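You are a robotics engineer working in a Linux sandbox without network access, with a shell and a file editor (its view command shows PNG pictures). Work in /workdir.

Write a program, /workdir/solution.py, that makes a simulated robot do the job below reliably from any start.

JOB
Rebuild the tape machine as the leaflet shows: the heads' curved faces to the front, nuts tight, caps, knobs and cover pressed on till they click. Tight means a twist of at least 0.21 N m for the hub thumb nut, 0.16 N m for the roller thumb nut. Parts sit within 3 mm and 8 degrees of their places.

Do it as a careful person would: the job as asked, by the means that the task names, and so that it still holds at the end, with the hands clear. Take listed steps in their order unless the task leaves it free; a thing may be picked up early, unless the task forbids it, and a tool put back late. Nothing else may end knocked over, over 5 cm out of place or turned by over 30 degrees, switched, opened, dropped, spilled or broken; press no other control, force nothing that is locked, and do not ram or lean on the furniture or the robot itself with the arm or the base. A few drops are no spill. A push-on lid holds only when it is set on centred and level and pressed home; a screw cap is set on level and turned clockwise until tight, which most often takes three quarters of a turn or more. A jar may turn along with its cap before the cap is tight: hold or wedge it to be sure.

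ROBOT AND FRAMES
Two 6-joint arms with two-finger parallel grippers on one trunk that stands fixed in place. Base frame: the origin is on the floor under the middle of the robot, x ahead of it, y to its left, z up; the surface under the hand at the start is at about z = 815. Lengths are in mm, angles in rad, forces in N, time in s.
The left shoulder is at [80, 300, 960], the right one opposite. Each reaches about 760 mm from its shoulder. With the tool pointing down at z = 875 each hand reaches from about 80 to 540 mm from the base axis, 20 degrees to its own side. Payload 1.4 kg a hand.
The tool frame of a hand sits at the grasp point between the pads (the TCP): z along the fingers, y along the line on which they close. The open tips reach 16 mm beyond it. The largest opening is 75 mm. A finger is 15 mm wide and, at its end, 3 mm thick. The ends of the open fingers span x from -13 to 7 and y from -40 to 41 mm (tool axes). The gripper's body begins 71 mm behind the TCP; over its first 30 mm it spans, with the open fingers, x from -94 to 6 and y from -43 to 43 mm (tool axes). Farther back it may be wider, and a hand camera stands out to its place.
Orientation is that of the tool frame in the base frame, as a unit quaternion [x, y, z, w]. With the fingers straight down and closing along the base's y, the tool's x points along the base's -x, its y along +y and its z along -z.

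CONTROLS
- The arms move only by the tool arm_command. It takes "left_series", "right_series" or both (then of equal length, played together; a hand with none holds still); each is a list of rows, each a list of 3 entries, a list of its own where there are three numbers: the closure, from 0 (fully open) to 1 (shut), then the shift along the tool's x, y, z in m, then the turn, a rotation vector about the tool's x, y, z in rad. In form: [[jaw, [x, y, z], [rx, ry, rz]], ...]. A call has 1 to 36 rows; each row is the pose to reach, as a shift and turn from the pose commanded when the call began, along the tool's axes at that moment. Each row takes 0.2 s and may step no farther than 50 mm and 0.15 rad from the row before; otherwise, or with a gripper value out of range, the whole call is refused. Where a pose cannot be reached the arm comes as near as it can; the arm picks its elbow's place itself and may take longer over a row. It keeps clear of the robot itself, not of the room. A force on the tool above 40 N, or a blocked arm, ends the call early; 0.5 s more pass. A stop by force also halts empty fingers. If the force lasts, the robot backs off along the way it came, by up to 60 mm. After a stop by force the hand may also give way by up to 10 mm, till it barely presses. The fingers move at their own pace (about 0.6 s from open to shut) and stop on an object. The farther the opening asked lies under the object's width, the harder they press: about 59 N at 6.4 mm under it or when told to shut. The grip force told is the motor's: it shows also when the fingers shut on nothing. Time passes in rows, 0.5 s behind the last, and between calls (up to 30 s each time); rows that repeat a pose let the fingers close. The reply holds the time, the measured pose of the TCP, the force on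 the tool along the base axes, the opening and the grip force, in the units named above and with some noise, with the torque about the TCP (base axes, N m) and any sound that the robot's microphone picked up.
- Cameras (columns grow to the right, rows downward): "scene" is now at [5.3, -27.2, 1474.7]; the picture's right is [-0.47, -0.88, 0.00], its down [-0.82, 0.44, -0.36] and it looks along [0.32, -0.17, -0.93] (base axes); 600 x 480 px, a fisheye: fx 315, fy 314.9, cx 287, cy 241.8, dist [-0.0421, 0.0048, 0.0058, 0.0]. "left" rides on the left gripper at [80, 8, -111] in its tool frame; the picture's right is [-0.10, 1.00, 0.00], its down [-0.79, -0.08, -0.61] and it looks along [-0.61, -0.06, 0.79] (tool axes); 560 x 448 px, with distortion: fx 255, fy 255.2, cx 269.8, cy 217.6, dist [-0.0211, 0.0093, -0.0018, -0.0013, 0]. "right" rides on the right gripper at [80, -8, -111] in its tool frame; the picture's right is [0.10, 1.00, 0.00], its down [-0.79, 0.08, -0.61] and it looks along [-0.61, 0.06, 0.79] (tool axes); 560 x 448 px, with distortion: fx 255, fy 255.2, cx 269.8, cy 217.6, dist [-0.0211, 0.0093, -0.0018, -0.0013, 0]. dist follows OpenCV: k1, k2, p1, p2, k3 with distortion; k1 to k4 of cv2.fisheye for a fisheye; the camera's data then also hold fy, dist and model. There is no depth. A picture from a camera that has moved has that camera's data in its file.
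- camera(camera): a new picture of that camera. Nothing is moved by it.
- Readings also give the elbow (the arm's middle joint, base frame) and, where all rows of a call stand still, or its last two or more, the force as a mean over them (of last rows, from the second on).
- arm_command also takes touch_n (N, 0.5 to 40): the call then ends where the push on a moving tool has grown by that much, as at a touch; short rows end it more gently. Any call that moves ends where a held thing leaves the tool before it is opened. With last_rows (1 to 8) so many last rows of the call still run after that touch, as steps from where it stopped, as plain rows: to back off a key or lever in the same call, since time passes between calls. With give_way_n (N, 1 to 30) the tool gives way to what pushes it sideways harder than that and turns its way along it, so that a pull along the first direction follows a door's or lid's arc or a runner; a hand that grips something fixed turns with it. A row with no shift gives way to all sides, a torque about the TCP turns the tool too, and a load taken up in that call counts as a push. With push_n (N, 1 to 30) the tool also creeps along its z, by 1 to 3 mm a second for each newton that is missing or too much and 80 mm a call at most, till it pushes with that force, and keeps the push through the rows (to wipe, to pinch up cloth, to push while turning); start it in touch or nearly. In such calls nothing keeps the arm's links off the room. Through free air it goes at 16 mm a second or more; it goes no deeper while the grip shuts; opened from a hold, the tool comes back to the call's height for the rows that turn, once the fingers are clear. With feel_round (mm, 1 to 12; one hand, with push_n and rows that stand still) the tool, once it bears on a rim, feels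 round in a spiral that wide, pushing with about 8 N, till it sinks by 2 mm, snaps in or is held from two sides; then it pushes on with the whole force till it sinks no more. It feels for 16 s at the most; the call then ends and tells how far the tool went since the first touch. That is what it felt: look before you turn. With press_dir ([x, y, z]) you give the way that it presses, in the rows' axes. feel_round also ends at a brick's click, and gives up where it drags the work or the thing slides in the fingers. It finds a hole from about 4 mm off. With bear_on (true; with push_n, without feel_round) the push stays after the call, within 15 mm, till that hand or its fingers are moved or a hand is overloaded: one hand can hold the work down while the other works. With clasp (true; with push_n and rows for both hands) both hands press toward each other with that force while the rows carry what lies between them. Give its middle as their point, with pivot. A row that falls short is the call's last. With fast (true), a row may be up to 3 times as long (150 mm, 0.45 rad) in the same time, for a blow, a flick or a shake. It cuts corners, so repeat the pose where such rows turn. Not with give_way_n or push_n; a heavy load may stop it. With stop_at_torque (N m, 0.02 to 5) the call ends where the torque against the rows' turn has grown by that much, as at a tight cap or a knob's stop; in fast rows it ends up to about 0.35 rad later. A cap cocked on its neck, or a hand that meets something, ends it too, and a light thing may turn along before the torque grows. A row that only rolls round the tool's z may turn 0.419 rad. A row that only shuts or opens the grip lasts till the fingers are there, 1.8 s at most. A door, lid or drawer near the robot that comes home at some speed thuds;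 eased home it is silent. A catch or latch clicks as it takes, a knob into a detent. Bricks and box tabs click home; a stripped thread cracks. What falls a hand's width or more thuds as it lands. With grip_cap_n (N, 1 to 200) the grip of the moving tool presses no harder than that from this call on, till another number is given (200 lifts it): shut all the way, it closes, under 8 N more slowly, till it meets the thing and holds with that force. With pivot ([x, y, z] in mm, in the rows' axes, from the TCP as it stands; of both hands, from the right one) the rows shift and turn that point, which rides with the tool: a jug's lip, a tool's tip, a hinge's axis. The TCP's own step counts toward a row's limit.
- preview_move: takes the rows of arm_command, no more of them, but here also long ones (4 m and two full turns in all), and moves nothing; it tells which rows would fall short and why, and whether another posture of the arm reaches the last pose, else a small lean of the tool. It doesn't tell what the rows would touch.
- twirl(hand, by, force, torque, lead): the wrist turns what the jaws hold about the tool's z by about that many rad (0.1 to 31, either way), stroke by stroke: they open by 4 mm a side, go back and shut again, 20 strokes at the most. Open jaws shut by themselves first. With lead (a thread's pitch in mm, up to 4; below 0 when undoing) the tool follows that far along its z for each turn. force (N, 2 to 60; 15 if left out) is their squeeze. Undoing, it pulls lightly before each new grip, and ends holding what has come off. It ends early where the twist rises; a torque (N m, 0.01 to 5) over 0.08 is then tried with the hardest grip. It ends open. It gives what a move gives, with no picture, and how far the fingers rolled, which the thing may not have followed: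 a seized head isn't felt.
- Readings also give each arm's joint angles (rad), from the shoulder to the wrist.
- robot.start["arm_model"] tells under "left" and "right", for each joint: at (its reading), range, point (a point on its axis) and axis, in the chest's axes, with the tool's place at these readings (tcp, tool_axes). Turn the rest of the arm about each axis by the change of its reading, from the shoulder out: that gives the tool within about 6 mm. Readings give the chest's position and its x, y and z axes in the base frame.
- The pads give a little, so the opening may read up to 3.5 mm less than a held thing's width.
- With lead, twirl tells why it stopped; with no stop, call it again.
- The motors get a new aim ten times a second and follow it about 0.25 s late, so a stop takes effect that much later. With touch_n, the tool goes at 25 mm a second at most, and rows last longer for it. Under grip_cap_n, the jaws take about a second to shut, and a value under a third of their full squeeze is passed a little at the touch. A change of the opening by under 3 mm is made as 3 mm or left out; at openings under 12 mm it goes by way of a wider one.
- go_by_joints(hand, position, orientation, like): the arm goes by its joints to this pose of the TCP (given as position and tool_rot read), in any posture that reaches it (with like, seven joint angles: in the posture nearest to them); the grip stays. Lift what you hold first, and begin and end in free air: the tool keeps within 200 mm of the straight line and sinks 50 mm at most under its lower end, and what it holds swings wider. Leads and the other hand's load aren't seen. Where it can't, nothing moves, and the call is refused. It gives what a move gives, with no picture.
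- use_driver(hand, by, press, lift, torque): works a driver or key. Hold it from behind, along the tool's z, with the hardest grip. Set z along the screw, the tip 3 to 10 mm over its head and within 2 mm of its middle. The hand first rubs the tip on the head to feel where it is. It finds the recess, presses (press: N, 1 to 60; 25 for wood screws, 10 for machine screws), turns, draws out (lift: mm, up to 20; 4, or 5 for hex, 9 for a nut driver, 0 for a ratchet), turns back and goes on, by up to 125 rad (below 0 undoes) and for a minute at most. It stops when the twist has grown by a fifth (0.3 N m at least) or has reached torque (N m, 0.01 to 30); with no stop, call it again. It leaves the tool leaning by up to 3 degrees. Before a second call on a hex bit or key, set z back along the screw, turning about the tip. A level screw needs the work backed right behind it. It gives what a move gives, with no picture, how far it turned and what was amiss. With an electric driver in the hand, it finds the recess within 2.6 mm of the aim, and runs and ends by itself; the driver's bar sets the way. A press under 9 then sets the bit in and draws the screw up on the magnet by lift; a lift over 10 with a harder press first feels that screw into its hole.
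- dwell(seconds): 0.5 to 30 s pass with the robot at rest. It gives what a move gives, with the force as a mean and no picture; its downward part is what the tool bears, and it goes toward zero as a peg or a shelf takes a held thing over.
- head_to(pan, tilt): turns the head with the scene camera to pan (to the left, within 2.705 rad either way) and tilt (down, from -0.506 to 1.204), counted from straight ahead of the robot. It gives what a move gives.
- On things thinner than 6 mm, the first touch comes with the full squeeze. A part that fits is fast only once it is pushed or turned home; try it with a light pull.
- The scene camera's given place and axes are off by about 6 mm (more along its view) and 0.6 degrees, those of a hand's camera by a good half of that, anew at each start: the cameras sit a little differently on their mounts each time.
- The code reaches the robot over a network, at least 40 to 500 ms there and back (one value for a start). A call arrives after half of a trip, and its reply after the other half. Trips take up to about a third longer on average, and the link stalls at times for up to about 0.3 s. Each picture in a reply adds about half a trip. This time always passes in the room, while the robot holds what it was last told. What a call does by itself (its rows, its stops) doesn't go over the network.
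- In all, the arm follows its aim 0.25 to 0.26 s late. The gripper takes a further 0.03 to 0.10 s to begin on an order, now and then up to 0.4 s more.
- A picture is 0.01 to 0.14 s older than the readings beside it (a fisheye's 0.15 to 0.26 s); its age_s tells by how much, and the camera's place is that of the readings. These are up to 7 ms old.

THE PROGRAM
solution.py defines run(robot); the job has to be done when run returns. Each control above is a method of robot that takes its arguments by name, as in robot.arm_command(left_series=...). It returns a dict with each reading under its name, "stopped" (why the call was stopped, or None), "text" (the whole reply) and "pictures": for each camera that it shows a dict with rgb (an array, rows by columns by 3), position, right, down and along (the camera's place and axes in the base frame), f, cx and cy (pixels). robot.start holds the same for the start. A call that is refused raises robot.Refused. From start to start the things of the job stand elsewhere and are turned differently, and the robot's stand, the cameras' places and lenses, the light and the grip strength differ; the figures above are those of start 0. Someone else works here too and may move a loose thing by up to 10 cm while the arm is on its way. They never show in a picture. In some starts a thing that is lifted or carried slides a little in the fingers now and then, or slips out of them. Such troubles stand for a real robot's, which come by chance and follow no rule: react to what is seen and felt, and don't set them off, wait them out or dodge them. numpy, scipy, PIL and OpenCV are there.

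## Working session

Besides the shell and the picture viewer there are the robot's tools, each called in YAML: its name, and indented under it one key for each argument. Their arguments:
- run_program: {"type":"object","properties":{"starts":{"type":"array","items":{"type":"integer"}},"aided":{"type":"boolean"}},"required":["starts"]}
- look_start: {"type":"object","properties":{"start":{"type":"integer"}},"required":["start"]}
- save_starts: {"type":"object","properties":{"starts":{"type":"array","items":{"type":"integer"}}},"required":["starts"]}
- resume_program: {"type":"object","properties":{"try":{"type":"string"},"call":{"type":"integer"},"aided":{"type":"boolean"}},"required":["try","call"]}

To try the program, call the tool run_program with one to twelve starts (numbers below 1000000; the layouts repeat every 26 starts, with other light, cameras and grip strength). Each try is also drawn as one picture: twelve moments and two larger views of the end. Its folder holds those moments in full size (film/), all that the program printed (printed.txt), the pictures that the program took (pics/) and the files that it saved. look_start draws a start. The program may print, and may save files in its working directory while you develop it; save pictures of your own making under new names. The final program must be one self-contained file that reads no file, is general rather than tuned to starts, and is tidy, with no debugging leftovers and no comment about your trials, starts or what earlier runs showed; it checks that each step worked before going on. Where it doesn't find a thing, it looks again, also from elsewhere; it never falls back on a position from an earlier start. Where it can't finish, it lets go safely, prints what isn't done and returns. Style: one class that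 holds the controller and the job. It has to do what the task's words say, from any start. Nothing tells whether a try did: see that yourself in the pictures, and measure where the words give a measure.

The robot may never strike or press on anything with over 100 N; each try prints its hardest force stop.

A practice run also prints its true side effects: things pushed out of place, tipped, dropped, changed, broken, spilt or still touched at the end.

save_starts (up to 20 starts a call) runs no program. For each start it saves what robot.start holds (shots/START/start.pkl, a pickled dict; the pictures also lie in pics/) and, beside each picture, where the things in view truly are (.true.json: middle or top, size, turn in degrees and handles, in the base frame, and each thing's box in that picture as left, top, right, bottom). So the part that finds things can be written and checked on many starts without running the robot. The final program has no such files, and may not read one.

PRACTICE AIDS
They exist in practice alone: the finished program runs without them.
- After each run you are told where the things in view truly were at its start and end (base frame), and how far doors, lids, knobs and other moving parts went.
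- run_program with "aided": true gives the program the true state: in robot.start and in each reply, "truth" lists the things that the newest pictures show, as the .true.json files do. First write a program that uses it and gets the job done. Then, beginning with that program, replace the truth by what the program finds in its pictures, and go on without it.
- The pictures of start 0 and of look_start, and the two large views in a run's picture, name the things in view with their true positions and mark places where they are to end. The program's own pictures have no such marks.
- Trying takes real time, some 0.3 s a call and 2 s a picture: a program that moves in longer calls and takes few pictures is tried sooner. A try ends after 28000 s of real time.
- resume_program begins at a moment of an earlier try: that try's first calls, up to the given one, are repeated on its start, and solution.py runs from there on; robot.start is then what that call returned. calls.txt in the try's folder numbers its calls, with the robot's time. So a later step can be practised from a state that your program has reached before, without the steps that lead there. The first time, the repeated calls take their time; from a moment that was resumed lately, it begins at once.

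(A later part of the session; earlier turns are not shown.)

```bash
cd /workdir/dev; cat src/40_models.py src/45_find.py
```

```text
# ------------------------------------------------------------------------------------------------------------ solids
# A solid is an upright box with rounded corners: x, y, yaw, half depth, half width, corner radius, foot, top.

def block(x, y, deep, wide, foot, top, yaw=0.0):
    return [x, y, yaw, deep, wide, 0, foot, top]


def cylinder(x, y, radius, foot, top):
    return [x, y, 0, 0, 0, radius, foot, top]


def distances(points, solids, most=20.0):
    """How far points are from the nearest solid, up to a limit; below 0 inside."""
    x, y, z = points.reshape(-1, 3).T.copy()
    nearest = np.full(len(x), float(most))
    for cx, cy, yaw, deep, wide, radius, foot, top in solids:
        reach = np.hypot(deep, wide) + radius + most
        near = np.flatnonzero((z < top + most) & (np.abs(x - cx) < reach) & (np.abs(y - cy) < reach))
        if len(near):
            dx, dy = x[near] - cx, y[near] - cy
            along = np.abs(dx * np.cos(yaw) + dy * np.sin(yaw)) - deep
            across = np.abs(dy * np.cos(yaw) - dx * np.sin(yaw)) - wide
            gap = corner_distance(corner_distance(along, across) - radius, np.maximum(foot - z[near], z[near] - top))
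            nearest[near] = np.minimum(nearest[near], gap)
    return nearest.reshape(points.shape[:-1])


def corner_distance(first, second):
    return np.hypot(np.maximum(first, 0), np.maximum(second, 0)) + np.minimum(np.maximum(first, second), 0)


def first_hits(origins, directions, solids, margin=0.0):
    """How far rays run before they enter one of the solids, each taken as a box."""
    origins, directions = np.broadcast_arrays(origins, directions)
    nearest = np.full(origins.shape[:-1], np.inf)
    for x, y, yaw, deep, wide, radius, foot, top in solids:
        axes, half = about(2, yaw), np.array([deep + 0.9 * radius, wide + 0.9 * radius, (top - foot) / 2]) + margin
        pace = 1 / (directions @ axes + 1e-12)
        middle, spread = (((x, y, (foot + top) / 2) - origins) @ axes) * pace, half * np.abs(pace)
        enter, leave = (middle - spread).max(-1), (middle + spread).min(-1)
        nearest = np.where((enter < leave) & (leave > 0), np.minimum(nearest, enter), nearest)
    return nearest


def unblocked(points, eye, solids, margin=0.5, slack=3.0):
    """Whether points are seen from a place.  What lies within the slack in front of a point doesn't count."""
    return first_hits(eye, unit(points - eye), solids, margin) > np.linalg.norm(points - eye, axis=-1) - slack


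def machine_solids():
    return ([block(0, 0, 125, 200, TABLE, 1), block(-126, -93, 5, 63, -36, -24), block(-40, 0, 17, 50, 0, 4),
             block(60, 0, 17.5, 57.5, 0, 4)]
            + [cylinder(*place, radius, 0, height) for places, radius, height in POSTS for place in places])


def part_solids(kind, frame):
    x, y, z = frame[:3, 3]
    if kind.box:
        return [block(x, y, *kind.box, z, z + kind.height, heading_of(frame))]
    return [cylinder(x, y, kind.radius, z, z + kind.height)]


def part_hull(kind):
    """Points round a part's foot and top."""
    if kind.box:
        steps = np.linspace(-1, 1, 11)
        rim = np.vstack([vectors(*pair, 0) for s in (1, -1) for pair in ((steps, s), (s, steps))]) * (*kind.box, 0)
    else:
        rim = circle(20) * kind.radius
    return np.vstack([rim, rim + kind.height * UP])


# ------------------------------------------------------------------------------------------------------------- parts

def swollen(frame, kind, share):
    """A part's pose, with its size changed about its middle: outlines never show a size quite truly."""
    share = np.asarray(share)[..., None]
    return frame @ pose(-share * UP * kind.height / 2, (1 + share[..., None]) * np.eye(3))


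def new_part(kind, frame):
    """A thing that has been seen.  Its votes tell how well each kind has fitted it."""
    return Record(kind=kind, pose=frame, in_hand=None, seated=False, moves=0, votes=np.zeros(len(KINDS)), sharpness=0.0)


def head_front(across):
    """The x of a head's curved face."""
    return -11.5 + 6 * np.abs(across / 11.5) ** 2.4


def prism_edges(corners, creases, height, eye, step):
    """The edges of an upright prism, its corners given clockwise, that are seen from a place."""
    edges, following = [], np.roll(corners, -1, 0)
    outward = unit(np.cross(UP, following - corners))
    facing = ((eye - corners) * outward).sum(1) > 0
    for first, last, normal, crease, seen, seen_before in zip(corners, following, outward, creases, facing, np.roll(facing, 1)):
        count = max(1, round(np.linalg.norm(last - first) / step))
        edges += [straight_edge(first + z * UP, last + z * UP, count, normal) for z in (height, 0)[:1 + seen]]
        if seen != seen_before or (seen and crease):
            edges.append(straight_edge(first, first + height * UP, round(height / step), unit(first)))
    return edges


def part_edges(kind, eye):
    """The edges of a part that are seen from a place in its own frame."""
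    if not kind.box:
        return turned_edges(kind.profile, eye)
    corners = vectors([1, 1, -1, -1], [1, -1, -1, 1], 0) * (*kind.box, 0)
    if kind.name == "head cover":
        return np.vstack(prism_edges(corners, [True] * 4, kind.height, eye, 4))
    across = np.linspace(-12, 12, 9)
    corners = np.vstack([corners[:2], vectors(np.minimum(head_front(across), -5.5), across, 0)])
    return np.vstack(prism_edges(corners, np.abs(corners[:, 1]) == 12, kind.height, eye, 2)
                     + [straight_edge((-5.5, -11, kind.height), (-5.5, 11, kind.height), 11, (-1, 0, 0))])


def turned_edges(profile, eye):
    """The outline and the creases of a turned part that are seen from a place."""
    radii, heights, creases = profile.T
    normals, edges = unit(np.c_[np.diff(heights), -np.diff(radii)]), []
    for i in range(1, len(profile) - 1):
        ring = circle(int(radii[i] * 2.2) + 10)
        below, above = ((ring @ eye - radii[i]) * out + (eye[2] - heights[i]) * up > 0 for out, up in normals[i - 1:i + 1])
        ring = ring[(below != above) | (below & (creases[i] > 0))]
        edges.append(edge_samples(ring * radii[i] + heights[i] * UP, np.cross(ring, UP), ring))
        for sense in (1, -1) if radii[i] == radii[i + 1] and heights[i + 1] > heights[i] + 2 else ():
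            out = about(2, sense * np.arccos(min(1, radii[i] / np.hypot(*eye[:2])))) @ unit(eye * (1, 1, 0))
            edges.append(straight_edge(out * radii[i] + heights[i] * UP, out * radii[i] + heights[i + 1] * UP,
                                       int((heights[i + 1] - heights[i]) / 2), out))
    edges, outer = np.vstack(edges), slice(1, np.argmax(heights) + 1)
    rays = edges[:, None, :3] + unit(eye - edges[:, :3])[:, None] * np.arange(1.0, 50)[:, None]
    girth = np.interp(rays[..., 2], (heights + 1e-6 * np.arange(len(heights)))[outer], radii[outer], 0, 0)
    return edges[(np.hypot(rays[..., 0], rays[..., 1]) > girth - 0.15).all(1)]


# ----------------------------------------------------------------------------------------------------------- gripper

FINGER = np.array([  # along the tool's z: the x of the finger's sloping edge, and its thickness
    (12.2, -8.65, 2.5), (5.2, -15.1, 3.74), (-1.8, -20.4, 5.0), (-11.8, -26.55, 6.74), (-21.8, -33.1, 10.8), (-41.8, -58, 19.2),
    (-52, -95, 27), (-60, -95, 32), (-75, -95, 32)])
FINGER_FLAT = 6.65
FINGER_TIP = 15.2


def finger_edges(opening):
    """The fingers' outlines as the hand's own camera sees them."""
    edges, (z, x, thick), grey = [], FINGER.T, (0.33, 0.33, 0.33)
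    for side in (1, -1):
        pad = opening / 2 + 0.5
        for points, outward in ((vectors(x, side * pad, z)[:5], -side), (vectors(FINGER_FLAT, side * (pad + thick), z)[:6], side)):
            edges += [straight_edge(a, b, 6, (0, outward, 0), grey) for a, b in zip(points, points[1:])]
    return np.vstack(edges)


def gripper_bodies(opening):
    """Convex pieces that cover the gripper in its camera's picture."""
    bodies = [np.array([(x, y, z) for x in (-97, 9) for y in (-48, 48) for z in (-60, -150)], float)]
    for side in (1, -1):
        layers = [[(x, side * (opening / 2 + y), z + 3 * (z > 10)) for x in (slope, FINGER_FLAT) for y in (0, thick + 1)]
                  for z, slope, thick in FINGER]
        bodies += [np.array(upper + lower) for upper, lower in zip(layers, layers[1:])]
    return bodies


def finger_points():
    """Points on the shut fingers, each with the side (1 or -1) that it opens to."""
    points = []
    for z in (FINGER_TIP, 10, 5, 0, -6, -12, -20, -29, -40, -52, -62, -74):
        slope, thick = (np.interp(-z, -FINGER[:, 0], FINGER[:, i]) for i in (1, 2))
        points += [(x, side * y, z, side) for side in (1, -1) for x in np.linspace(slope, FINGER_FLAT, 5 if z > -10 else 7)
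                   for y in ((0, thick) if x in (slope, FINGER_FLAT) or z > 0 else (thick,))]
    return np.array(points, float)


FINGER_POINTS = finger_points()
HAND_BALLS = np.array([(x, y, z, 14) for x in np.linspace(-83, -6, 5) for y in np.linspace(-32, 32, 4) for z in (-76, -94)]
                      + [(-44, 0, z, 36) for z in (-125, -160, -195)]
                      + [(80, 0, -115, 20), (55, 0, -118, 14), (30, 0, -118, 14)], float)


def grip_width(kind, heading=0.0):
    """How wide a part is between pads that close across a heading in its frame."""
    if not kind.box:
        return np.full(np.shape(heading), kind.grip)
    (deep, wide), cos, sin = kind.box, np.abs(np.cos(heading)) + 1e-9, np.abs(np.sin(heading)) + 1e-9
    return 2 * np.minimum(deep * sin + wide * cos, np.minimum((deep + 10 * cos) / sin, (wide + 10 * sin) / cos))


def holds(kind, heading, pitch, style):
    """Tool poses in a part's frame, their ways out, the widths gripped, and whether both pads get hold of it."""
    width, lean = grip_width(kind, heading), abs(style.lean)
    lowest = kind.floor + 2 + (style.spare / 2 + 2.5) * np.sin(lean)
    highest = kind.height - (5 + width * np.sin(lean)) / np.cos(lean)
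    usual = max(3.0, kind.height - 18.0)
    tips = np.maximum(highest if style.shallow else np.minimum(usual - width * np.sin(lean), highest), lowest)
    leaning = about(2, heading) @ about(0, style.lean)
    above_tips = FINGER_TIP * np.cos(pitch) + np.maximum(FINGER_FLAT * np.sin(pitch), FINGER[0, 1] * np.sin(pitch))
    place = vectors(style.shift * (3 + 0.35 * kind.radius) - 1 - 7 * pitch, (tips + kind.height) / 2 * np.sin(style.lean),
                    width / 2 * np.sin(lean) + tips * np.cos(lean) + above_tips)
    out = vectors(-style.slant * np.tan(pitch), 0, 1) * (kind.height + 12 - tips)[..., None]
    place, out = ((leaning @ vector[..., None])[..., 0] for vector in (place, out))
    return (pose(place, leaning @ about(1, np.pi - pitch)), out,
            width * np.cos(lean) + (kind.height - tips) * np.sin(lean), highest >= lowest)


def entry_height(seat):
    """How far above its seat a part's foot comes clear of what it is set over."""
    if np.abs(seat[:2, 3] - (-40, 0)).max() < 1 and seat[2, 3] == 0:
        return 28.0
    return max(height for places, _, height in POSTS for place in places if np.hypot(*(seat[:2, 3] - place)) < 8) - seat[2, 3]


class Trouble(Exception):
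    """A step did not go as it should."""


# ---------------------------------------------------------------------------------------------------- finding things

def part_faces(kind):
    """Spots on a part, as rows of place (3), normal (3), area and the number of their paint."""
    top, side, patch = (list(PAINTS).index(kind.paints[i]) for i in (0, 1, -1))
    half, step = kind.box or (kind.grip / 2,) * 2, max(2.5, kind.radius / 5.5)
    x, y = (np.ravel(a) for a in np.meshgrid(*((np.arange(n) + 0.5) / n * 2 * h - h for h in half for n in [round(2 * h / step)])))
    area, radius, paint = 4 * half[0] * half[1] / len(x), np.hypot(x, y), np.full(len(x), top)
    if kind.box:
        along, head = np.linspace(-0.8, 0.8, 5), kind.name != "head cover"
        rim = np.vstack([vectors(*pair, 0) for s in (1, -1) for pair in ((along, s), (s, along))])
        normals, rim = np.trunc(rim), rim * (*half, 0)
        plain = (rim[:, 0] > -5.5) | (not head)
        rim, normals = rim[plain], normals[plain]
        widths, kept = np.abs(normals[:, :2]) @ half[::-1] * 2 / 5, (x > head_front(y)) | (not head)
        paint[x < -5.5] = patch
    else:
        normals = circle(14)
        rim, widths = normals * half[0], np.full(14, 2 * np.pi * half[0] / 14)
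        kept = (radius < half[0] - 0.5) & (radius > kind.profile[-1, 0])
        if kind.name == "pinch roller":
            paint[radius < 9.3] = patch
    faces = [np.column_stack([vectors(x, y, kind.height), np.tile(UP, (len(x), 1)), np.full(len(x), area), paint])[kept]]
    for share in (0.2, 0.5, 0.8)[kind.fit == "screw":]:
        faces.append(np.column_stack([rim + share * kind.height * UP, normals, widths * kind.height / 3, np.full(len(rim), side)]))
    return np.vstack(faces)


FACES = {name: part_faces(kind) for name, kind in KINDS.items()}


def tones(image):
    """Colours as brightness, redness and greenness."""
    red, green, blue = np.moveaxis(np.log(image + 8), -1, 0)
    return np.stack([(red + green + blue) / 3, red - blue, green - (red + blue) / 2], -1)


def tone_density(tone, paint):
    """How likely tones, taken against the table's, are for a paint: its middle tone and its spread."""
    middle, spread = np.array(paint, np.float32).reshape(2, 3)
    return (1 + (((tone - middle) / spread) ** 2).sum(-1) / 5) ** -4 * (0.073 / spread.prod())


def lines_of_sight(view):
    """The direction in which every other pixel of every other row looks."""
    def direction(slopes):
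        size = np.linalg.norm(slopes, axis=-1, keepdims=True) + 1e-9
        return np.concatenate([slopes * np.sin(size) / size, np.cos(size)] if view.fisheye else [slopes, 1 + 0 * size], -1)

    wanted = np.stack(np.meshgrid(*(np.arange(0.5, count, 2) for count in view.image.shape[1::-1])), -1)
    slopes = (wanted - view.centre) / view.focal
    for _ in range(4):
        slopes += (wanted - pixels(view, direction(slopes))) / view.focal
    return unit(direction(slopes)) @ view.pose[:3, :3].T


def read_colours(view, table, solids):
    """Note for each pixel how far it can see, whether it shows bare table, and how much it speaks for each paint."""
    def enlarged(layer):
        return cv2.resize(layer.astype(np.float32), view.image.shape[1::-1], interpolation=cv2.INTER_NEAREST)

    eye, rays = view.pose[:3, 3], lines_of_sight(view)
    to_table = (TABLE - eye[2]) / np.minimum(rays[..., 2], -1e-3)
    blocked = first_hits(eye, rays, solids, 2.0)
    view.depth = enlarged(np.minimum(blocked, 2000)) * (view.hidden == 0)
    ground = eye + rays * to_table[..., None]
    view.open = (enlarged((to_table < blocked) & (distances(ground - 20 * UP, [table]) < -4)) > 0) & (view.hidden == 0)
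    tone = tones(cv2.GaussianBlur(view.image, (0, 0), 0.6))
    near = view.open & (enlarged((np.abs(ground[..., :2] - (20, 0)) < (210, 560)).all(-1)) > 0)
    if near.sum() < 2000:
        return False
    tone -= np.median(tone[near], 0)
    for widening in (2.5, 1.5):
        bare = tone_density(tone, np.multiply(BARE_TABLE, [1] * 3 + [widening] * 3))
        bare = bare / (bare + 0.3) * view.open
        sums = cv2.GaussianBlur(cv2.resize(np.dstack([tone * bare[..., None], bare]), None, None, 0.125, 0.125, cv2.INTER_AREA), (0, 0), 5)
        tone -= cv2.resize(sums[..., :3] / (sums[..., 3:] + 0.02), view.image.shape[1::-1])
    bare, other = 0.9 * tone_density(tone, BARE_TABLE), 0.1 * tone_density(tone, ANY_PAINT)
    view.tone, view.bare = tone, (bare / (bare + other) * view.open).astype(np.float32)
    view.evidence = [(np.log(0.15 + 0.85 * tone_density(tone, paint) / (bare + other)) * np.where(view.open, 1, 0.25)).astype(np.float32)
                     for paint in PAINTS.values()]
    return True


def likeness(view, kind, frames):
    """For a part at each of the poses: how much the colours speak for it, the area that shows, and its whole area."""
    faces = FACES[kind.name]
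    points = carried(frames, faces[:, :3])
    toward = view.pose[:3, 3] - points
    spots, distance = project(view, points), np.linalg.norm(toward, axis=-1)
    area = np.maximum(((faces[:, 3:6] @ np.swapaxes(frames[:, :3, :3], 1, 2)) * toward).sum(-1), 0) / distance * faces[:, 6]
    shown = area * (sample(view.depth, spots) > distance - 4)
    score = sum((sample(view.evidence[int(paint)], spots[:, faces[:, 7] == paint]) * shown[:, faces[:, 7] == paint]).sum(1)
                for paint in set(faces[:, 7]))
    return score, shown.sum(1), area.sum(1)


def best_match(view, kind, places):
    """The pose near some places at which a part fits the colours best."""
    yaws = np.arange(0, np.pi * (1 if kind.name == "head cover" else 2), np.pi / 6) if kind.box else np.zeros(1)
    frames = pose(places[:, None], about(2, yaws)).reshape(-1, 4, 4)
    for step in (3.0, 1.5, 0.7, 0):
        score, shown, whole = likeness(view, kind, frames)
        best = np.argmax(score)
        match = Record(kind=kind, pose=frames[best], score=score[best], shown=shown[best], whole=whole[best])
        frames = (match.pose @ pose(NEIGHBOURS[:, None] * step, about(2, np.array([0, 1, -1] if kind.box else [0]) * step / 15))).reshape(-1, 4, 4)
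    return match


def find_parts(view, places):
    """What stands at any of the places: for each thing, the best match of every kind."""
    eye, found = view.pose[:3, 3], []
    foreign = cv2.GaussianBlur(view.open - view.bare, (0, 0), 1)
    in_view = sample(view.depth, project(view, places + 14 * UP)) > np.linalg.norm(places - eye, axis=-1) - 20
    places = places[in_view & (np.max([sample(foreign, project(view, places + height * UP)) for height in (8, 13)], 0) > 0.4)]
    if not 0 < len(places) < 30000:
        return found
    scores = np.max([likeness(view, kind, pose(places))[0] for kind in KINDS.values() if kind.name != "head cover"], 0)
    for _ in range(40):
        if scores.max() < 40:
            break
        place = places[np.argmax(scores)]
        off = np.linalg.norm(places - place, axis=1)
        matches = [best_match(view, kind, places[off < kind.radius + 4][::1 + int(kind.radius ** 2 / 150)]) for kind in KINDS.values()]
        best = max(matches, key=lambda match: match.score)
        hull = carried(best.pose, part_hull(best.kind))
        covered, around = (outlines(view, [hull], margin) for margin in (2, int(6 + 12 * view.focal[0] / np.linalg.norm(place - eye))))
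        around = (around > covered) & view.open
        if best.score > 0.6 * best.shown and best.shown > 0.2 * best.whole and view.bare[around].sum() > 0.4 * around.sum():
            found.append(matches)
            for layer in view.evidence:
                layer[covered > 0] = np.minimum(layer[covered > 0], 0)
        scores[(off < 8) | (sample(covered, project(view, places + 10 * UP)) > 0)] = 0
    return found


def leaflet_solids(frame):
    """The leaflet leans back on its stand; the frame lies in the middle of its front edge."""
    return [block(*(frame[:2, 3] + frame[:2, 0] * (96 + 12 * step)), 96 - 12 * step, 210, TABLE, TABLE + 53 * (step + 1), heading_of(frame))
            for step in range(5)]


def find_furnishings(views):
    """The table's top, and as solids the leaflet and the other large things on it."""
    def foreignness(points):
        """1 where the pictures show no bare table, -1 where they do, 0 where they can't tell."""
        return np.mean([sample(view.open - 2 * view.bare, project(view, points)) for view in views], 0)

    grid = plan_grid((-500, -1000), (900, 1000), 5, TABLE)
    shown = foreignness(grid)
    count, labels, sizes, _ = cv2.connectedComponentsWithStats(cv2.erode((shown < -0.2).astype(np.uint8), np.ones((5, 5))))
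    near = [label for label in range(1, count) if sizes[label, 4] > 200 and np.abs(grid[labels == label][:, :2]).max(1).min() < 300]
    centre, size, turn = cv2.minAreaRect(grid[np.isin(labels, near)][:, :2].astype(np.float32))
    table = block(*centre, size[0] / 2 + 10, size[1] / 2 + 10, TABLE - 100, TABLE, np.radians(turn))

    along = np.linspace(-200, 200, 21)
    rises = np.linspace(5, 60, 8)
    inner = np.vstack([vectors(2, along, 5)] + [vectors(rises * 0.45, side * 203, rises) for side in (1, -1)])
    outer = np.vstack([vectors(-8, along, 0)] + [vectors(rises * 0.45, side * 222, rises) for side in (1, -1)])
    frames = pose(plan_grid((130, -450), (480, 450), 10, TABLE).reshape(-1, 1, 3), about(2, np.arange(-0.5, 0.51, 0.05))).reshape(-1, 4, 4)
    for step in (5, 3, 2, 1, 0):
        scores = np.concatenate([(foreignness(carried(some, inner)) - foreignness(carried(some, outer))).mean(1)
                                 for some in np.array_split(frames, 1 + len(frames) // 5000)])
        leaflet = frames[np.argmax(scores)]
        frames = (leaflet @ pose(NEIGHBOURS[:, None] * step, about(2, np.array([0, 1, -1]) * step / 250))).reshape(-1, 4, 4)
    solids = leaflet_solids(leaflet) if scores.max() > 0.4 else []

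    covered = (shown > 0) & (distances(grid - 20 * UP, [table], 1) < -5)
    for view in views:
        covered &= unblocked(grid, view.pose[:3, 3], solids, 10)
    thickness = 5 * cv2.distanceTransform(cv2.morphologyEx(covered.astype(np.uint8), cv2.MORPH_CLOSE, np.ones((3, 3))), cv2.DIST_L2, 5)
    while thickness.max() > 48:
        middle, radius = grid.reshape(-1, 3)[np.argmax(thickness)], max(thickness.max(), 85) + 8
        solids.append(cylinder(*middle[:2], radius, TABLE, TABLE + 18))
        thickness[np.linalg.norm(grid - middle, axis=-1) < radius] = 0
    return table, solids
```

```bash
cd /workdir/dev; cat src/50_class.py src/55_see.py
```

```text
class TapeMachineJob:
    """The controller of both arms and the job they do."""

    def __init__(self, robot):
        self.robot = robot
        self.arms = {hand: self.describe_arm(hand) for hand in HANDS}
        self.parts = []
        self.fixtures = machine_solids() + [block(0, 0, 2000, 2000, TABLE - 100, TABLE)]
        self.table = self.fixtures[-1]
        self.deck = self.working = self.spots = self.sharpness = None
        self.note_readings(robot.start)
        for arm in self.arms.values():
            arm.aim = arm.reading

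    # ------------------------------------------------------------------------------------------------------ readings

    def describe_arm(self, hand):
        start = self.robot.start
        model = start["arm_model"][hand]
        used = [0, 1, 3, 4, 5, 6]
        points = np.array(model["point"])[used] + start["chest position"]
        axes = unit(np.array(model["axis"])[used])
        tool = pose(np.add(model["tcp"], start["chest position"]),
                    Rotation.from_matrix(np.transpose(model["tool_axes"])).as_matrix())
        wrist = points[4] + axes[4] * ((points[5] - points[4]) @ axes[4])
        arm = Record(hand=hand, side=1 if hand == "left" else -1, foot=np.r_[points[0, :2], points[1, 2]],
                     shoulder=np.linalg.norm((points[1] - points[0])[:2]),
                     links=np.linalg.norm(np.diff([*points[1:4], wrist], axis=0), axis=1),
                     hand_offset=(tool[:3, 3] - wrist) @ tool[:3, :3], mount=from_twist(CAMERA_MOUNTS[hand]),
                     base=pose((0, 0, -PANEL_HEIGHT)), errors=0 * ARM_ERRORS, spread=np.diag(ARM_ERRORS ** 2),
                     sightings=[], finger_sightings=[], offset=np.eye(4), jaw=FULL_OPENING, load=None,
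                     fell_short=False, viewpoints=None, last_view=None)
        senses = np.sign([axes[0, 2], 1, 1, 1, axes[4] @ np.cross(axes[3], points[3] - wrist), -axes[5] @ tool[:3, 2]])
        ends = np.array(model["range"])[used].T - np.array(model["at"])[used]
        arm.limits = np.sort(arm_angles(arm, tool) + senses * ends, axis=0)
        arm.limits[0, 2] = STRAIGHTEST_ELBOW
        return arm

    def note_readings(self, reply):
        for hand, arm in self.arms.items():
            arm.reading = pose(reply[hand + "_position"], Rotation.from_quat(reply[hand + "_tool_rot"]).as_matrix())
            arm.angles = arm_angles(arm, arm.reading)
            arm.opening = reply[hand + "_gripper_width"]
            arm.force = np.array(reply[hand + "_contact_force"])
        return reply

    @staticmethod
    def tool(arm):
        return arm.offset @ true_tool(arm, arm.angles)

    # -------------------------------------------------------------------------------------------------------- motion

    def send(self, arm, aims, **options):
        """Play poses of the base frame, one a row."""
        for first in range(0, len(aims), 36):
            rows = aims[first:first + 36]
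            series = [[float(1 - arm.jaw / FULL_OPENING), (twist[:3] / 1000).tolist(), twist[3:].tolist()]
                      for twist in to_twist(inverse(arm.aim) @ rows)]
            reply = self.note_readings(self.robot.arm_command(**{arm.hand + "_series": series}, **options))
            arm.aim = arm.reading if reply["stopped"] else rows[-1]
            arm.fell_short |= "out of reach" in reply["text"]
            if reply["stopped"]:
                break
        return reply

    def follow(self, arm, path, pace=45.0, ending=(), **options):
        """Run through joint angles, given close together, at up to pace mm a row, easing in and out.

        The ending holds joint angles for rows that follow as they are.
        """
        aims = np.concatenate([[arm.aim], arm_frames(arm, path)[0]])
        steps = to_twist(inverse(aims[:-1]) @ aims[1:])
        costs = np.maximum(np.linalg.norm(steps[:, :3], axis=1) / pace,
                           np.linalg.norm(steps[:, 3:], axis=1) / np.minimum(0.14, pace / 200))
        covered = np.r_[0, np.cumsum(costs + 1e-9)]
        speeds = np.r_[0.5, np.ones(max(0, int(np.ceil(covered[-1] - 1.35)))), 0.6, 0.25]
        marks = np.interp(np.cumsum(speeds) / speeds.sum() * covered[-1], covered, np.arange(len(covered)))
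        index = np.minimum(marks.astype(int), len(steps) - 1)
        rows = aims[index] @ from_twist(steps[index] * (marks - index)[:, None])
        return self.send(arm, np.concatenate([rows, arm_frames(arm, np.reshape(ending, (-1, 6)))[0]]), **options)

    def move_straight(self, arm, goal, pace=25.0, shake=False, **options):
        """With shake, a dying shake at the end frees the joints from their friction."""
        path = angles_for(arm, between(self.aimed(arm), goal, np.linspace(0.1, 1, 10)))
        ending = path[-1] + np.outer([1.5, 1.5, -1.1, -1.1, 0.8, 0.8, -0.5, -0.5, 0.25, 0], DITHER) if shake else ()
        return self.follow(arm, path, pace, ending, **options)

    def move_joints(self, arm, *stops):
        stops = [arm_angles(arm, arm.aim), *stops]
        return self.follow(arm, np.vstack([np.linspace(a, b, 25)[1:] for a, b in zip(stops, stops[1:])]))

    def set_jaw(self, arm, opening, **options):
        arm.jaw = float(np.clip(opening, 0, FULL_OPENING))
        return self.send(arm, np.array([arm.aim] * 2), **options)

    @staticmethod
    def parking_angles(arm):
        return arm_angles(arm, pose(arm.foot + about(2, 1.45 * arm.side) @ (250, 0, 35), tool_axes(1.45 * arm.side, 0)))

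    # ------------------------------------------------------------------------------------------ pictures, calibration

    def take_picture(self, camera):
        picture = self.robot.camera(camera=camera)["pictures"][camera]
        axes = Rotation.from_matrix(np.transpose([picture["right"], picture["down"], picture["along"]])).as_matrix()
        image = np.asarray(picture["rgb"], np.float32)
        return Record(image=image, told=pose(picture["position"], axes), hidden=np.zeros(image.shape[:2], np.uint8),
                      focal=np.array([picture["f"], picture.get("fy", picture["f"])]),
                      centre=np.array([picture["cx"], picture["cy"]]), fisheye=picture.get("model") == "fisheye",
                      distortion=np.array(picture.get("dist", np.zeros(5)), float), located=False, arm=None)

    @staticmethod
    def camera_pose(arm, angles, errors):
        return true_tool(arm, angles, errors) @ true_mount(arm, errors[..., 16:22])

    def camera_slopes(self, arm, angles):
        """The camera's poses at these readings, and how each moves with each of the arm's errors."""
        nudges = np.vstack([0 * ARM_ERRORS, np.diag(ARM_ERRORS * 1e-3)])
        poses = self.camera_pose(arm, angles[:, None], arm.errors + nudges)
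        slopes = to_twist(inverse(poses[:, :1]) @ poses[:, 1:]) / (ARM_ERRORS * 1e-3)[:, None]
        return poses[:, 0], np.swapaxes(slopes, 1, 2)

    @staticmethod
    def play_spread(slopes):
        by_play = slopes[..., 6:12] * JOINT_PLAY
        return by_play @ np.swapaxes(by_play, -1, -2) + np.diag([0.2] * 3 + [0.0007] * 3) ** 2

    def calibrate(self, arm):
        """Fit the arm's errors to all the camera poses that the deck has shown."""
        angles, seen, spreads = (np.reshape([sighting[i] for sighting in arm.sightings], (-1, *shape))
                                 for i, shape in enumerate([(6,), (4, 4), (6, 6)]))
        for _ in range(3):
            poses, slopes = self.camera_slopes(arm, angles)
            misses = to_twist(inverse(poses) @ seen)
            weights = np.linalg.inv(spreads + self.play_spread(slopes))
            weights /= 1 + (np.einsum("ni,nij,nj->n", misses, weights, misses) * (len(angles) > 6) / 40)[:, None, None]
            information = np.diag(ARM_ERRORS ** -2.0) + np.einsum("nia,nij,njb->ab", slopes, weights, slopes)
            pull = np.einsum("nia,nij,nj->a", slopes, weights, misses) - arm.errors / ARM_ERRORS ** 2
            if arm.finger_sightings:
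                mounts, spreads_of_mounts = zip(*arm.finger_sightings)
                weight = np.linalg.inv(np.mean(spreads_of_mounts, 0) + np.diag([0.3] * 3 + [0.002] * 3) ** 2)
                information[16:22, 16:22] += weight
                pull[16:22] += weight @ (np.median(mounts, 0) - arm.errors[16:22])
            arm.spread = np.linalg.inv(information)
            arm.errors = arm.errors + arm.spread @ pull

    def locate(self, view, spread):
        """Correct a view's pose by the deck's edges.  Returns the fit, or None where too little of the deck shows."""
        def deck_for(twist):
            return view.pose @ inverse(from_twist(twist)) @ inverse(view.pose)

        start = None
        if np.sqrt(np.trace(spread[3:, 3:])) + np.sqrt(np.trace(spread[:3, :3])) / 400 > 0.03:
            start = search_edges(view, deck_edges(view.pose[:3, 3]), deck_for, spread)
        solids = self.solids(fixed=False) + [solid for arm in self.arms.values() if arm.load and arm is view.arm
                                             for solid in part_solids(arm.load.kind, view.tool @ arm.load.in_hand)]
        edges = deck_edges(view.pose[:3, 3])
        edges = edges[unblocked(edges[:, :3], view.pose[:3, 3], solids, 2)]
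        fit = fit_edges(view, lambda eye: edges, deck_for, spread * 4, start)
        if fit.hits < 60 or fit.share < 0.6:
            return None
        view.pose, view.located = view.pose @ from_twist(fit.values), True
        return fit

    def sight_fingers(self, arm, view):
        """Learn from the fingers' outlines how the camera sits on its hand."""
        view.pose = np.eye(4)
        edges = finger_edges(arm.opening)
        fit = fit_edges(view, lambda eye: edges, lambda errors: inverse(true_mount(arm, errors)),
                        np.diag(ARM_ERRORS[16:22] * 1.3) ** 2, arm.errors[16:22], reaches=(14, 10, 6, 4, 2, 2))
        if fit.share > 0.7:
            arm.finger_sightings.append((fit.values, fit.spread))
            self.calibrate(arm)

    def look(self, arm):
        """A picture from a hand, with the camera's and the tool's true poses."""
        view = self.take_picture(arm.hand)
        angles = arm_angles(arm, view.told @ inverse(arm.mount))
        if arm.load is None and arm.opening > 30 and len(arm.finger_sightings) < 5:
            self.sight_fingers(arm, view)
        (camera,), (slopes,) = self.camera_slopes(arm, angles[None])
        view.arm, view.pose, view.tool = arm, arm.offset @ camera, arm.offset @ true_tool(arm, angles)
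        view.hidden = outlines(view, [carried(view.tool, body) for body in gripper_bodies(arm.opening)], 3)
        expected = view.pose
        fit = self.locate(view, slopes @ arm.spread @ slopes.T + self.play_spread(slopes))
        if fit:
            view.tool = view.pose @ inverse(expected) @ view.tool
            arm.sightings.append((angles, view.pose, np.linalg.inv(fit.information + np.diag([1e-3] * 3 + [10] * 3))))
            self.calibrate(arm)
        view.angles, view.fit, arm.offset, arm.last_view = angles, fit, view.tool @ inverse(true_tool(arm, angles)), view
        return view

    def look_with_head(self, pan, tilt):
        self.note_readings(self.robot.head_to(pan=float(pan), tilt=float(tilt)))
        self.note_readings(self.robot.dwell(seconds=0.5))
        view = self.take_picture("scene")
        view.pose = view.told if self.deck is None else inverse(self.deck) @ view.told
        return view

    def find_deck(self):
        """Look about for the machine and make its frame the frame of all work."""
        pattern = np.full((76, 116, 3), (55, 100, 140), np.float32)
        for colour, x, y, deep, wide in (((130, 80, 55), 0, 0, 125, 200), ((170, 168, 155), 0, 0, 125, 188),
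                                         ((170, 125, 25), -40, 0, 17, 50), ((235, 230, 190), 60, 0, 15, 55)):
            pattern[round(38 + (x - deep) / 4):round(38 + (x + deep) / 4),
                    round(58 + (y - wide) / 4):round(58 + (y + wide) / 4)] = colour
        for pan, tilt in ((0, 0.95), (0.5, 0.95), (-0.5, 0.95), (0, 0.6)):
            view = self.look_with_head(pan, tilt)
            grid, matches = plan_grid((0, -800), (1000, 800), 4, PANEL_HEIGHT), []
            for turn in np.arange(-0.6, 0.61, 0.04):
                points = grid @ about(2, turn).T
                match = cv2.matchTemplate(sample(view.image, project(view, points)), pattern, cv2.TM_CCOEFF_NORMED)
                row, column = np.unravel_index(np.argmax(match), match.shape)
                matches.append((match.max(), pose(points[row + 38, column + 58], about(2, turn))))
            view.pose = inverse(max(matches, key=lambda match: match[0])[1]) @ view.told
            if self.locate(view, np.diag([8] * 3 + [0.015] * 3) ** 2):
                deck = view.told @ inverse(view.pose)
                self.deck = pose((*deck[:2, 3], PANEL_HEIGHT), about(2, heading_of(deck)))
                for arm in self.arms.values():
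                    arm.base = inverse(self.deck)
                base = inverse(self.deck)
                self.fixtures.append(block(*base[:2, 3], 147, 420, 798 - PANEL_HEIGHT, 855 - PANEL_HEIGHT, heading_of(base)))
                return view
        raise RuntimeError("the tape machine was not found")


    # ------------------------------------------------------------------------------------------- what is on the table

    def blockers(self, view):
        """All that may hide a loose part in a picture."""
        solids = [solid for solid in self.fixtures if solid[7] > TABLE] + [
            solid for part in self.parts if part.pose[2, 3] > TABLE + 30 for solid in part_solids(part.kind, part.pose)]
        for arm in self.arms.values():
            joints = carried(arm.base, arm_frames(arm, arm.angles)[1])
            hand = carried(self.tool(arm), np.array([(-20, 0, -25), (-45, 0, -90), (60, 0, -115)], float))
            for x, y, z in np.vstack([*np.linspace(joints[:-1], joints[1:], 4), hand]):
                if np.linalg.norm((x, y, z) - view.pose[:3, 3]) > 220 or arm is not view.arm:
                    solids.append(block(x, y, 50, 50, z - 50, z + 50))
        return solids

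    def observe(self, view, reach=None):
        """Bring the list of things on the table up to date with a picture.  Returns those that it shows."""
        if not read_colours(view, self.table, self.blockers(view)):
            return []
        eye, shown = view.pose[:3, 3], []
        reach = reach or view.focal[0] * (4.0 if view.fisheye else 2.2)
        ranges = np.linalg.norm(self.spots - eye, axis=1)
        clear = (sample(view.depth, project(view, self.spots + 10 * UP)) > ranges - 10) & (ranges < reach)
        self.sharpness = np.maximum(self.sharpness, clear * view.focal[0] / ranges)
        loose = [part for part in self.parts if part.pose[2, 3] < TABLE + 30 and part.in_hand is None]
        for matches in find_parts(view, self.spots[ranges < reach]):
            best = max(matches, key=lambda match: match.score)
            sharpness = best.shown / best.whole * view.focal[0] / np.linalg.norm(best.pose[:3, 3] - eye)
            gaps = [np.linalg.norm((part.pose - best.pose)[:3, 3]) / max(26, part.kind.radius + 6, best.kind.radius + 6) for part in loose]
            if min(gaps, default=1) < 1:
                part = loose[np.argmin(gaps)]
            else:
                part = new_part(best.kind, best.pose)
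                self.parts.append(part)
            if not any(part is other for other in shown):
                shown.append(part)
                part.votes = part.votes + sharpness ** 3 * np.array([match.score / best.score for match in matches]).clip(0)
                if sharpness > 0.6 * part.sharpness:
                    match = matches[np.argmax(part.votes)]
                    part.kind, part.pose, part.sharpness = match.kind, match.pose, max(sharpness, part.sharpness)
        for part in loose:
            if not any(part is other for other in shown) and np.linalg.norm(part.pose[:3, 3] - eye) < reach:
                points = carried(part.pose, FACES[part.kind.name][:, :3])
                spots = project(view, points)
                visible = sample(view.open.astype(np.float32), spots) > 0.9
                if visible.mean() > 0.5 and sample(view.bare, spots)[visible].mean() > 0.8:
                    self.forget(part)
        return shown

    def forget(self, part):
        self.parts = [other for other in self.parts if other is not part]
        self.sharpness[np.linalg.norm((self.spots - part.pose[:3, 3])[:, :2], axis=1) < 150] = 0

    def survey_with_head(self):
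        for arm in self.arms.values():
            self.park(arm)
        views = [self.look_with_head(np.arctan2(*self.deck[1::-1, 3]) / 2 + pan, 0.95) for pan in (-0.45, 0.45, 0)]
        for view in views:
            self.locate(view, np.diag([8] * 3 + [0.015] * 3) ** 2)
        if self.spots is None:
            self.table, solids = find_furnishings([view for view in views if read_colours(view, self.table, self.blockers(view))])
            self.fixtures += solids
            spots = plan_grid((-400, -800), (500, 800), 4, TABLE).reshape(-1, 3)
            reach = np.min([np.linalg.norm((spots - carried(arm.base, arm.foot[None]))[:, :2], axis=1) for arm in self.arms.values()], 0)
            self.spots = spots[self.on_table(spots, 6) & (distances(spots + 10 * UP, self.fixtures, 8) > 4) & (reach < 800)]
            self.sharpness = np.zeros(len(self.spots))
        for view in views:
            self.observe(view)

    def on_table(self, points, margin):
        x, y, yaw, deep, wide = self.table[:5]
        return (np.abs((points - (x, y, 0)) @ about(2, yaw))[..., :2] < (deep - margin, wide - margin)).all(-1)

    def viewpoints(self, arm):
        """Joint angles at which a hand stands in free air with its camera looking down."""
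        if arm.viewpoints is None:
            swing, out, height, turn, pitch = np.random.default_rng(0).uniform(
                (-1.1, 150, 70, -1.9, -0.7), (1.1, 680, 330, 1.9, 0.8), (12000, 5)).T
            foot = carried(arm.base, arm.foot[None])[0]
            tools = pose(vectors(foot[0] + out * np.cos(swing), foot[1] + out * np.sin(swing), height), tool_axes(swing + turn, pitch))
            angles = angles_for(arm, tools)
            angles = angles[(joint_room(arm, angles) > 0.08) & (arm.side * carried(self.deck, tools[:, :3, 3])[:, 1] > -120)]
            arm.viewpoints = angles[self.clearance(arm, angles, FULL_OPENING, self.fixtures, most=40) > 30][:1200]
        return arm.viewpoints

    def look_for(self, points, wanted=0.0, arms=None):
        """Take the picture that adds most to the sharpness, in pixels per mm, with which points have been seen."""
        options = []
        for arm in arms or self.arms.values():
            angles, view = self.viewpoints(arm), arm.last_view
            cameras = self.camera_pose(arm, angles, arm.errors)
            eyes, lens = cameras[:, None, :3, 3], Record(**{**vars(view), "pose": np.eye(4)})
            lens.hidden = outlines(lens, [carried(inverse(arm.mount), body) for body in gripper_bodies(FULL_OPENING)], 15)
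            lens.hidden[:20] = lens.hidden[:, :20] = lens.hidden[:, -20:] = 1
            seen = (in_sight(lens, carried(inverse(cameras), points))
                    & unblocked(points, eyes, [solid for solid in self.fixtures if solid[7] > TABLE and solid[3] > 60], 4))
            sharpness = np.minimum(view.focal[0] / np.linalg.norm(points - eyes, axis=-1), 1.2) * unit(eyes - points)[..., 2] ** 0.3
            gains = (seen * np.maximum(sharpness - wanted, 0)).sum(1)
            gains *= 1 + 0.3 * in_sight(lens, carried(inverse(cameras), DECK_CORNERS)).mean(1) + 0.1 * (arm is self.working)
            options.append((gains.max(), arm, np.argmax(gains)))
        gain, arm, index = max(options, key=lambda option: option[0])
        if gain > 0:
            angles, arm.viewpoints = arm.viewpoints[index], np.delete(arm.viewpoints, index, 0)
            self.use(arm)
            arm.jaw = FULL_OPENING
            self.travel(arm, true_tool(arm, angles))
            return self.look(arm)

    def survey_with_hands(self, arms=None):
        """Look once at what has been seen worst."""
        urgent = np.flatnonzero(self.sharpness < 0.2)
        chosen = np.r_[urgent[::1 + len(urgent) // 250], np.arange(0, len(self.spots), 1 + len(self.spots) // 150)]
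        view = self.look_for(self.spots[chosen] + 12 * UP, self.sharpness[chosen], arms)
        return view and self.observe(view)
```

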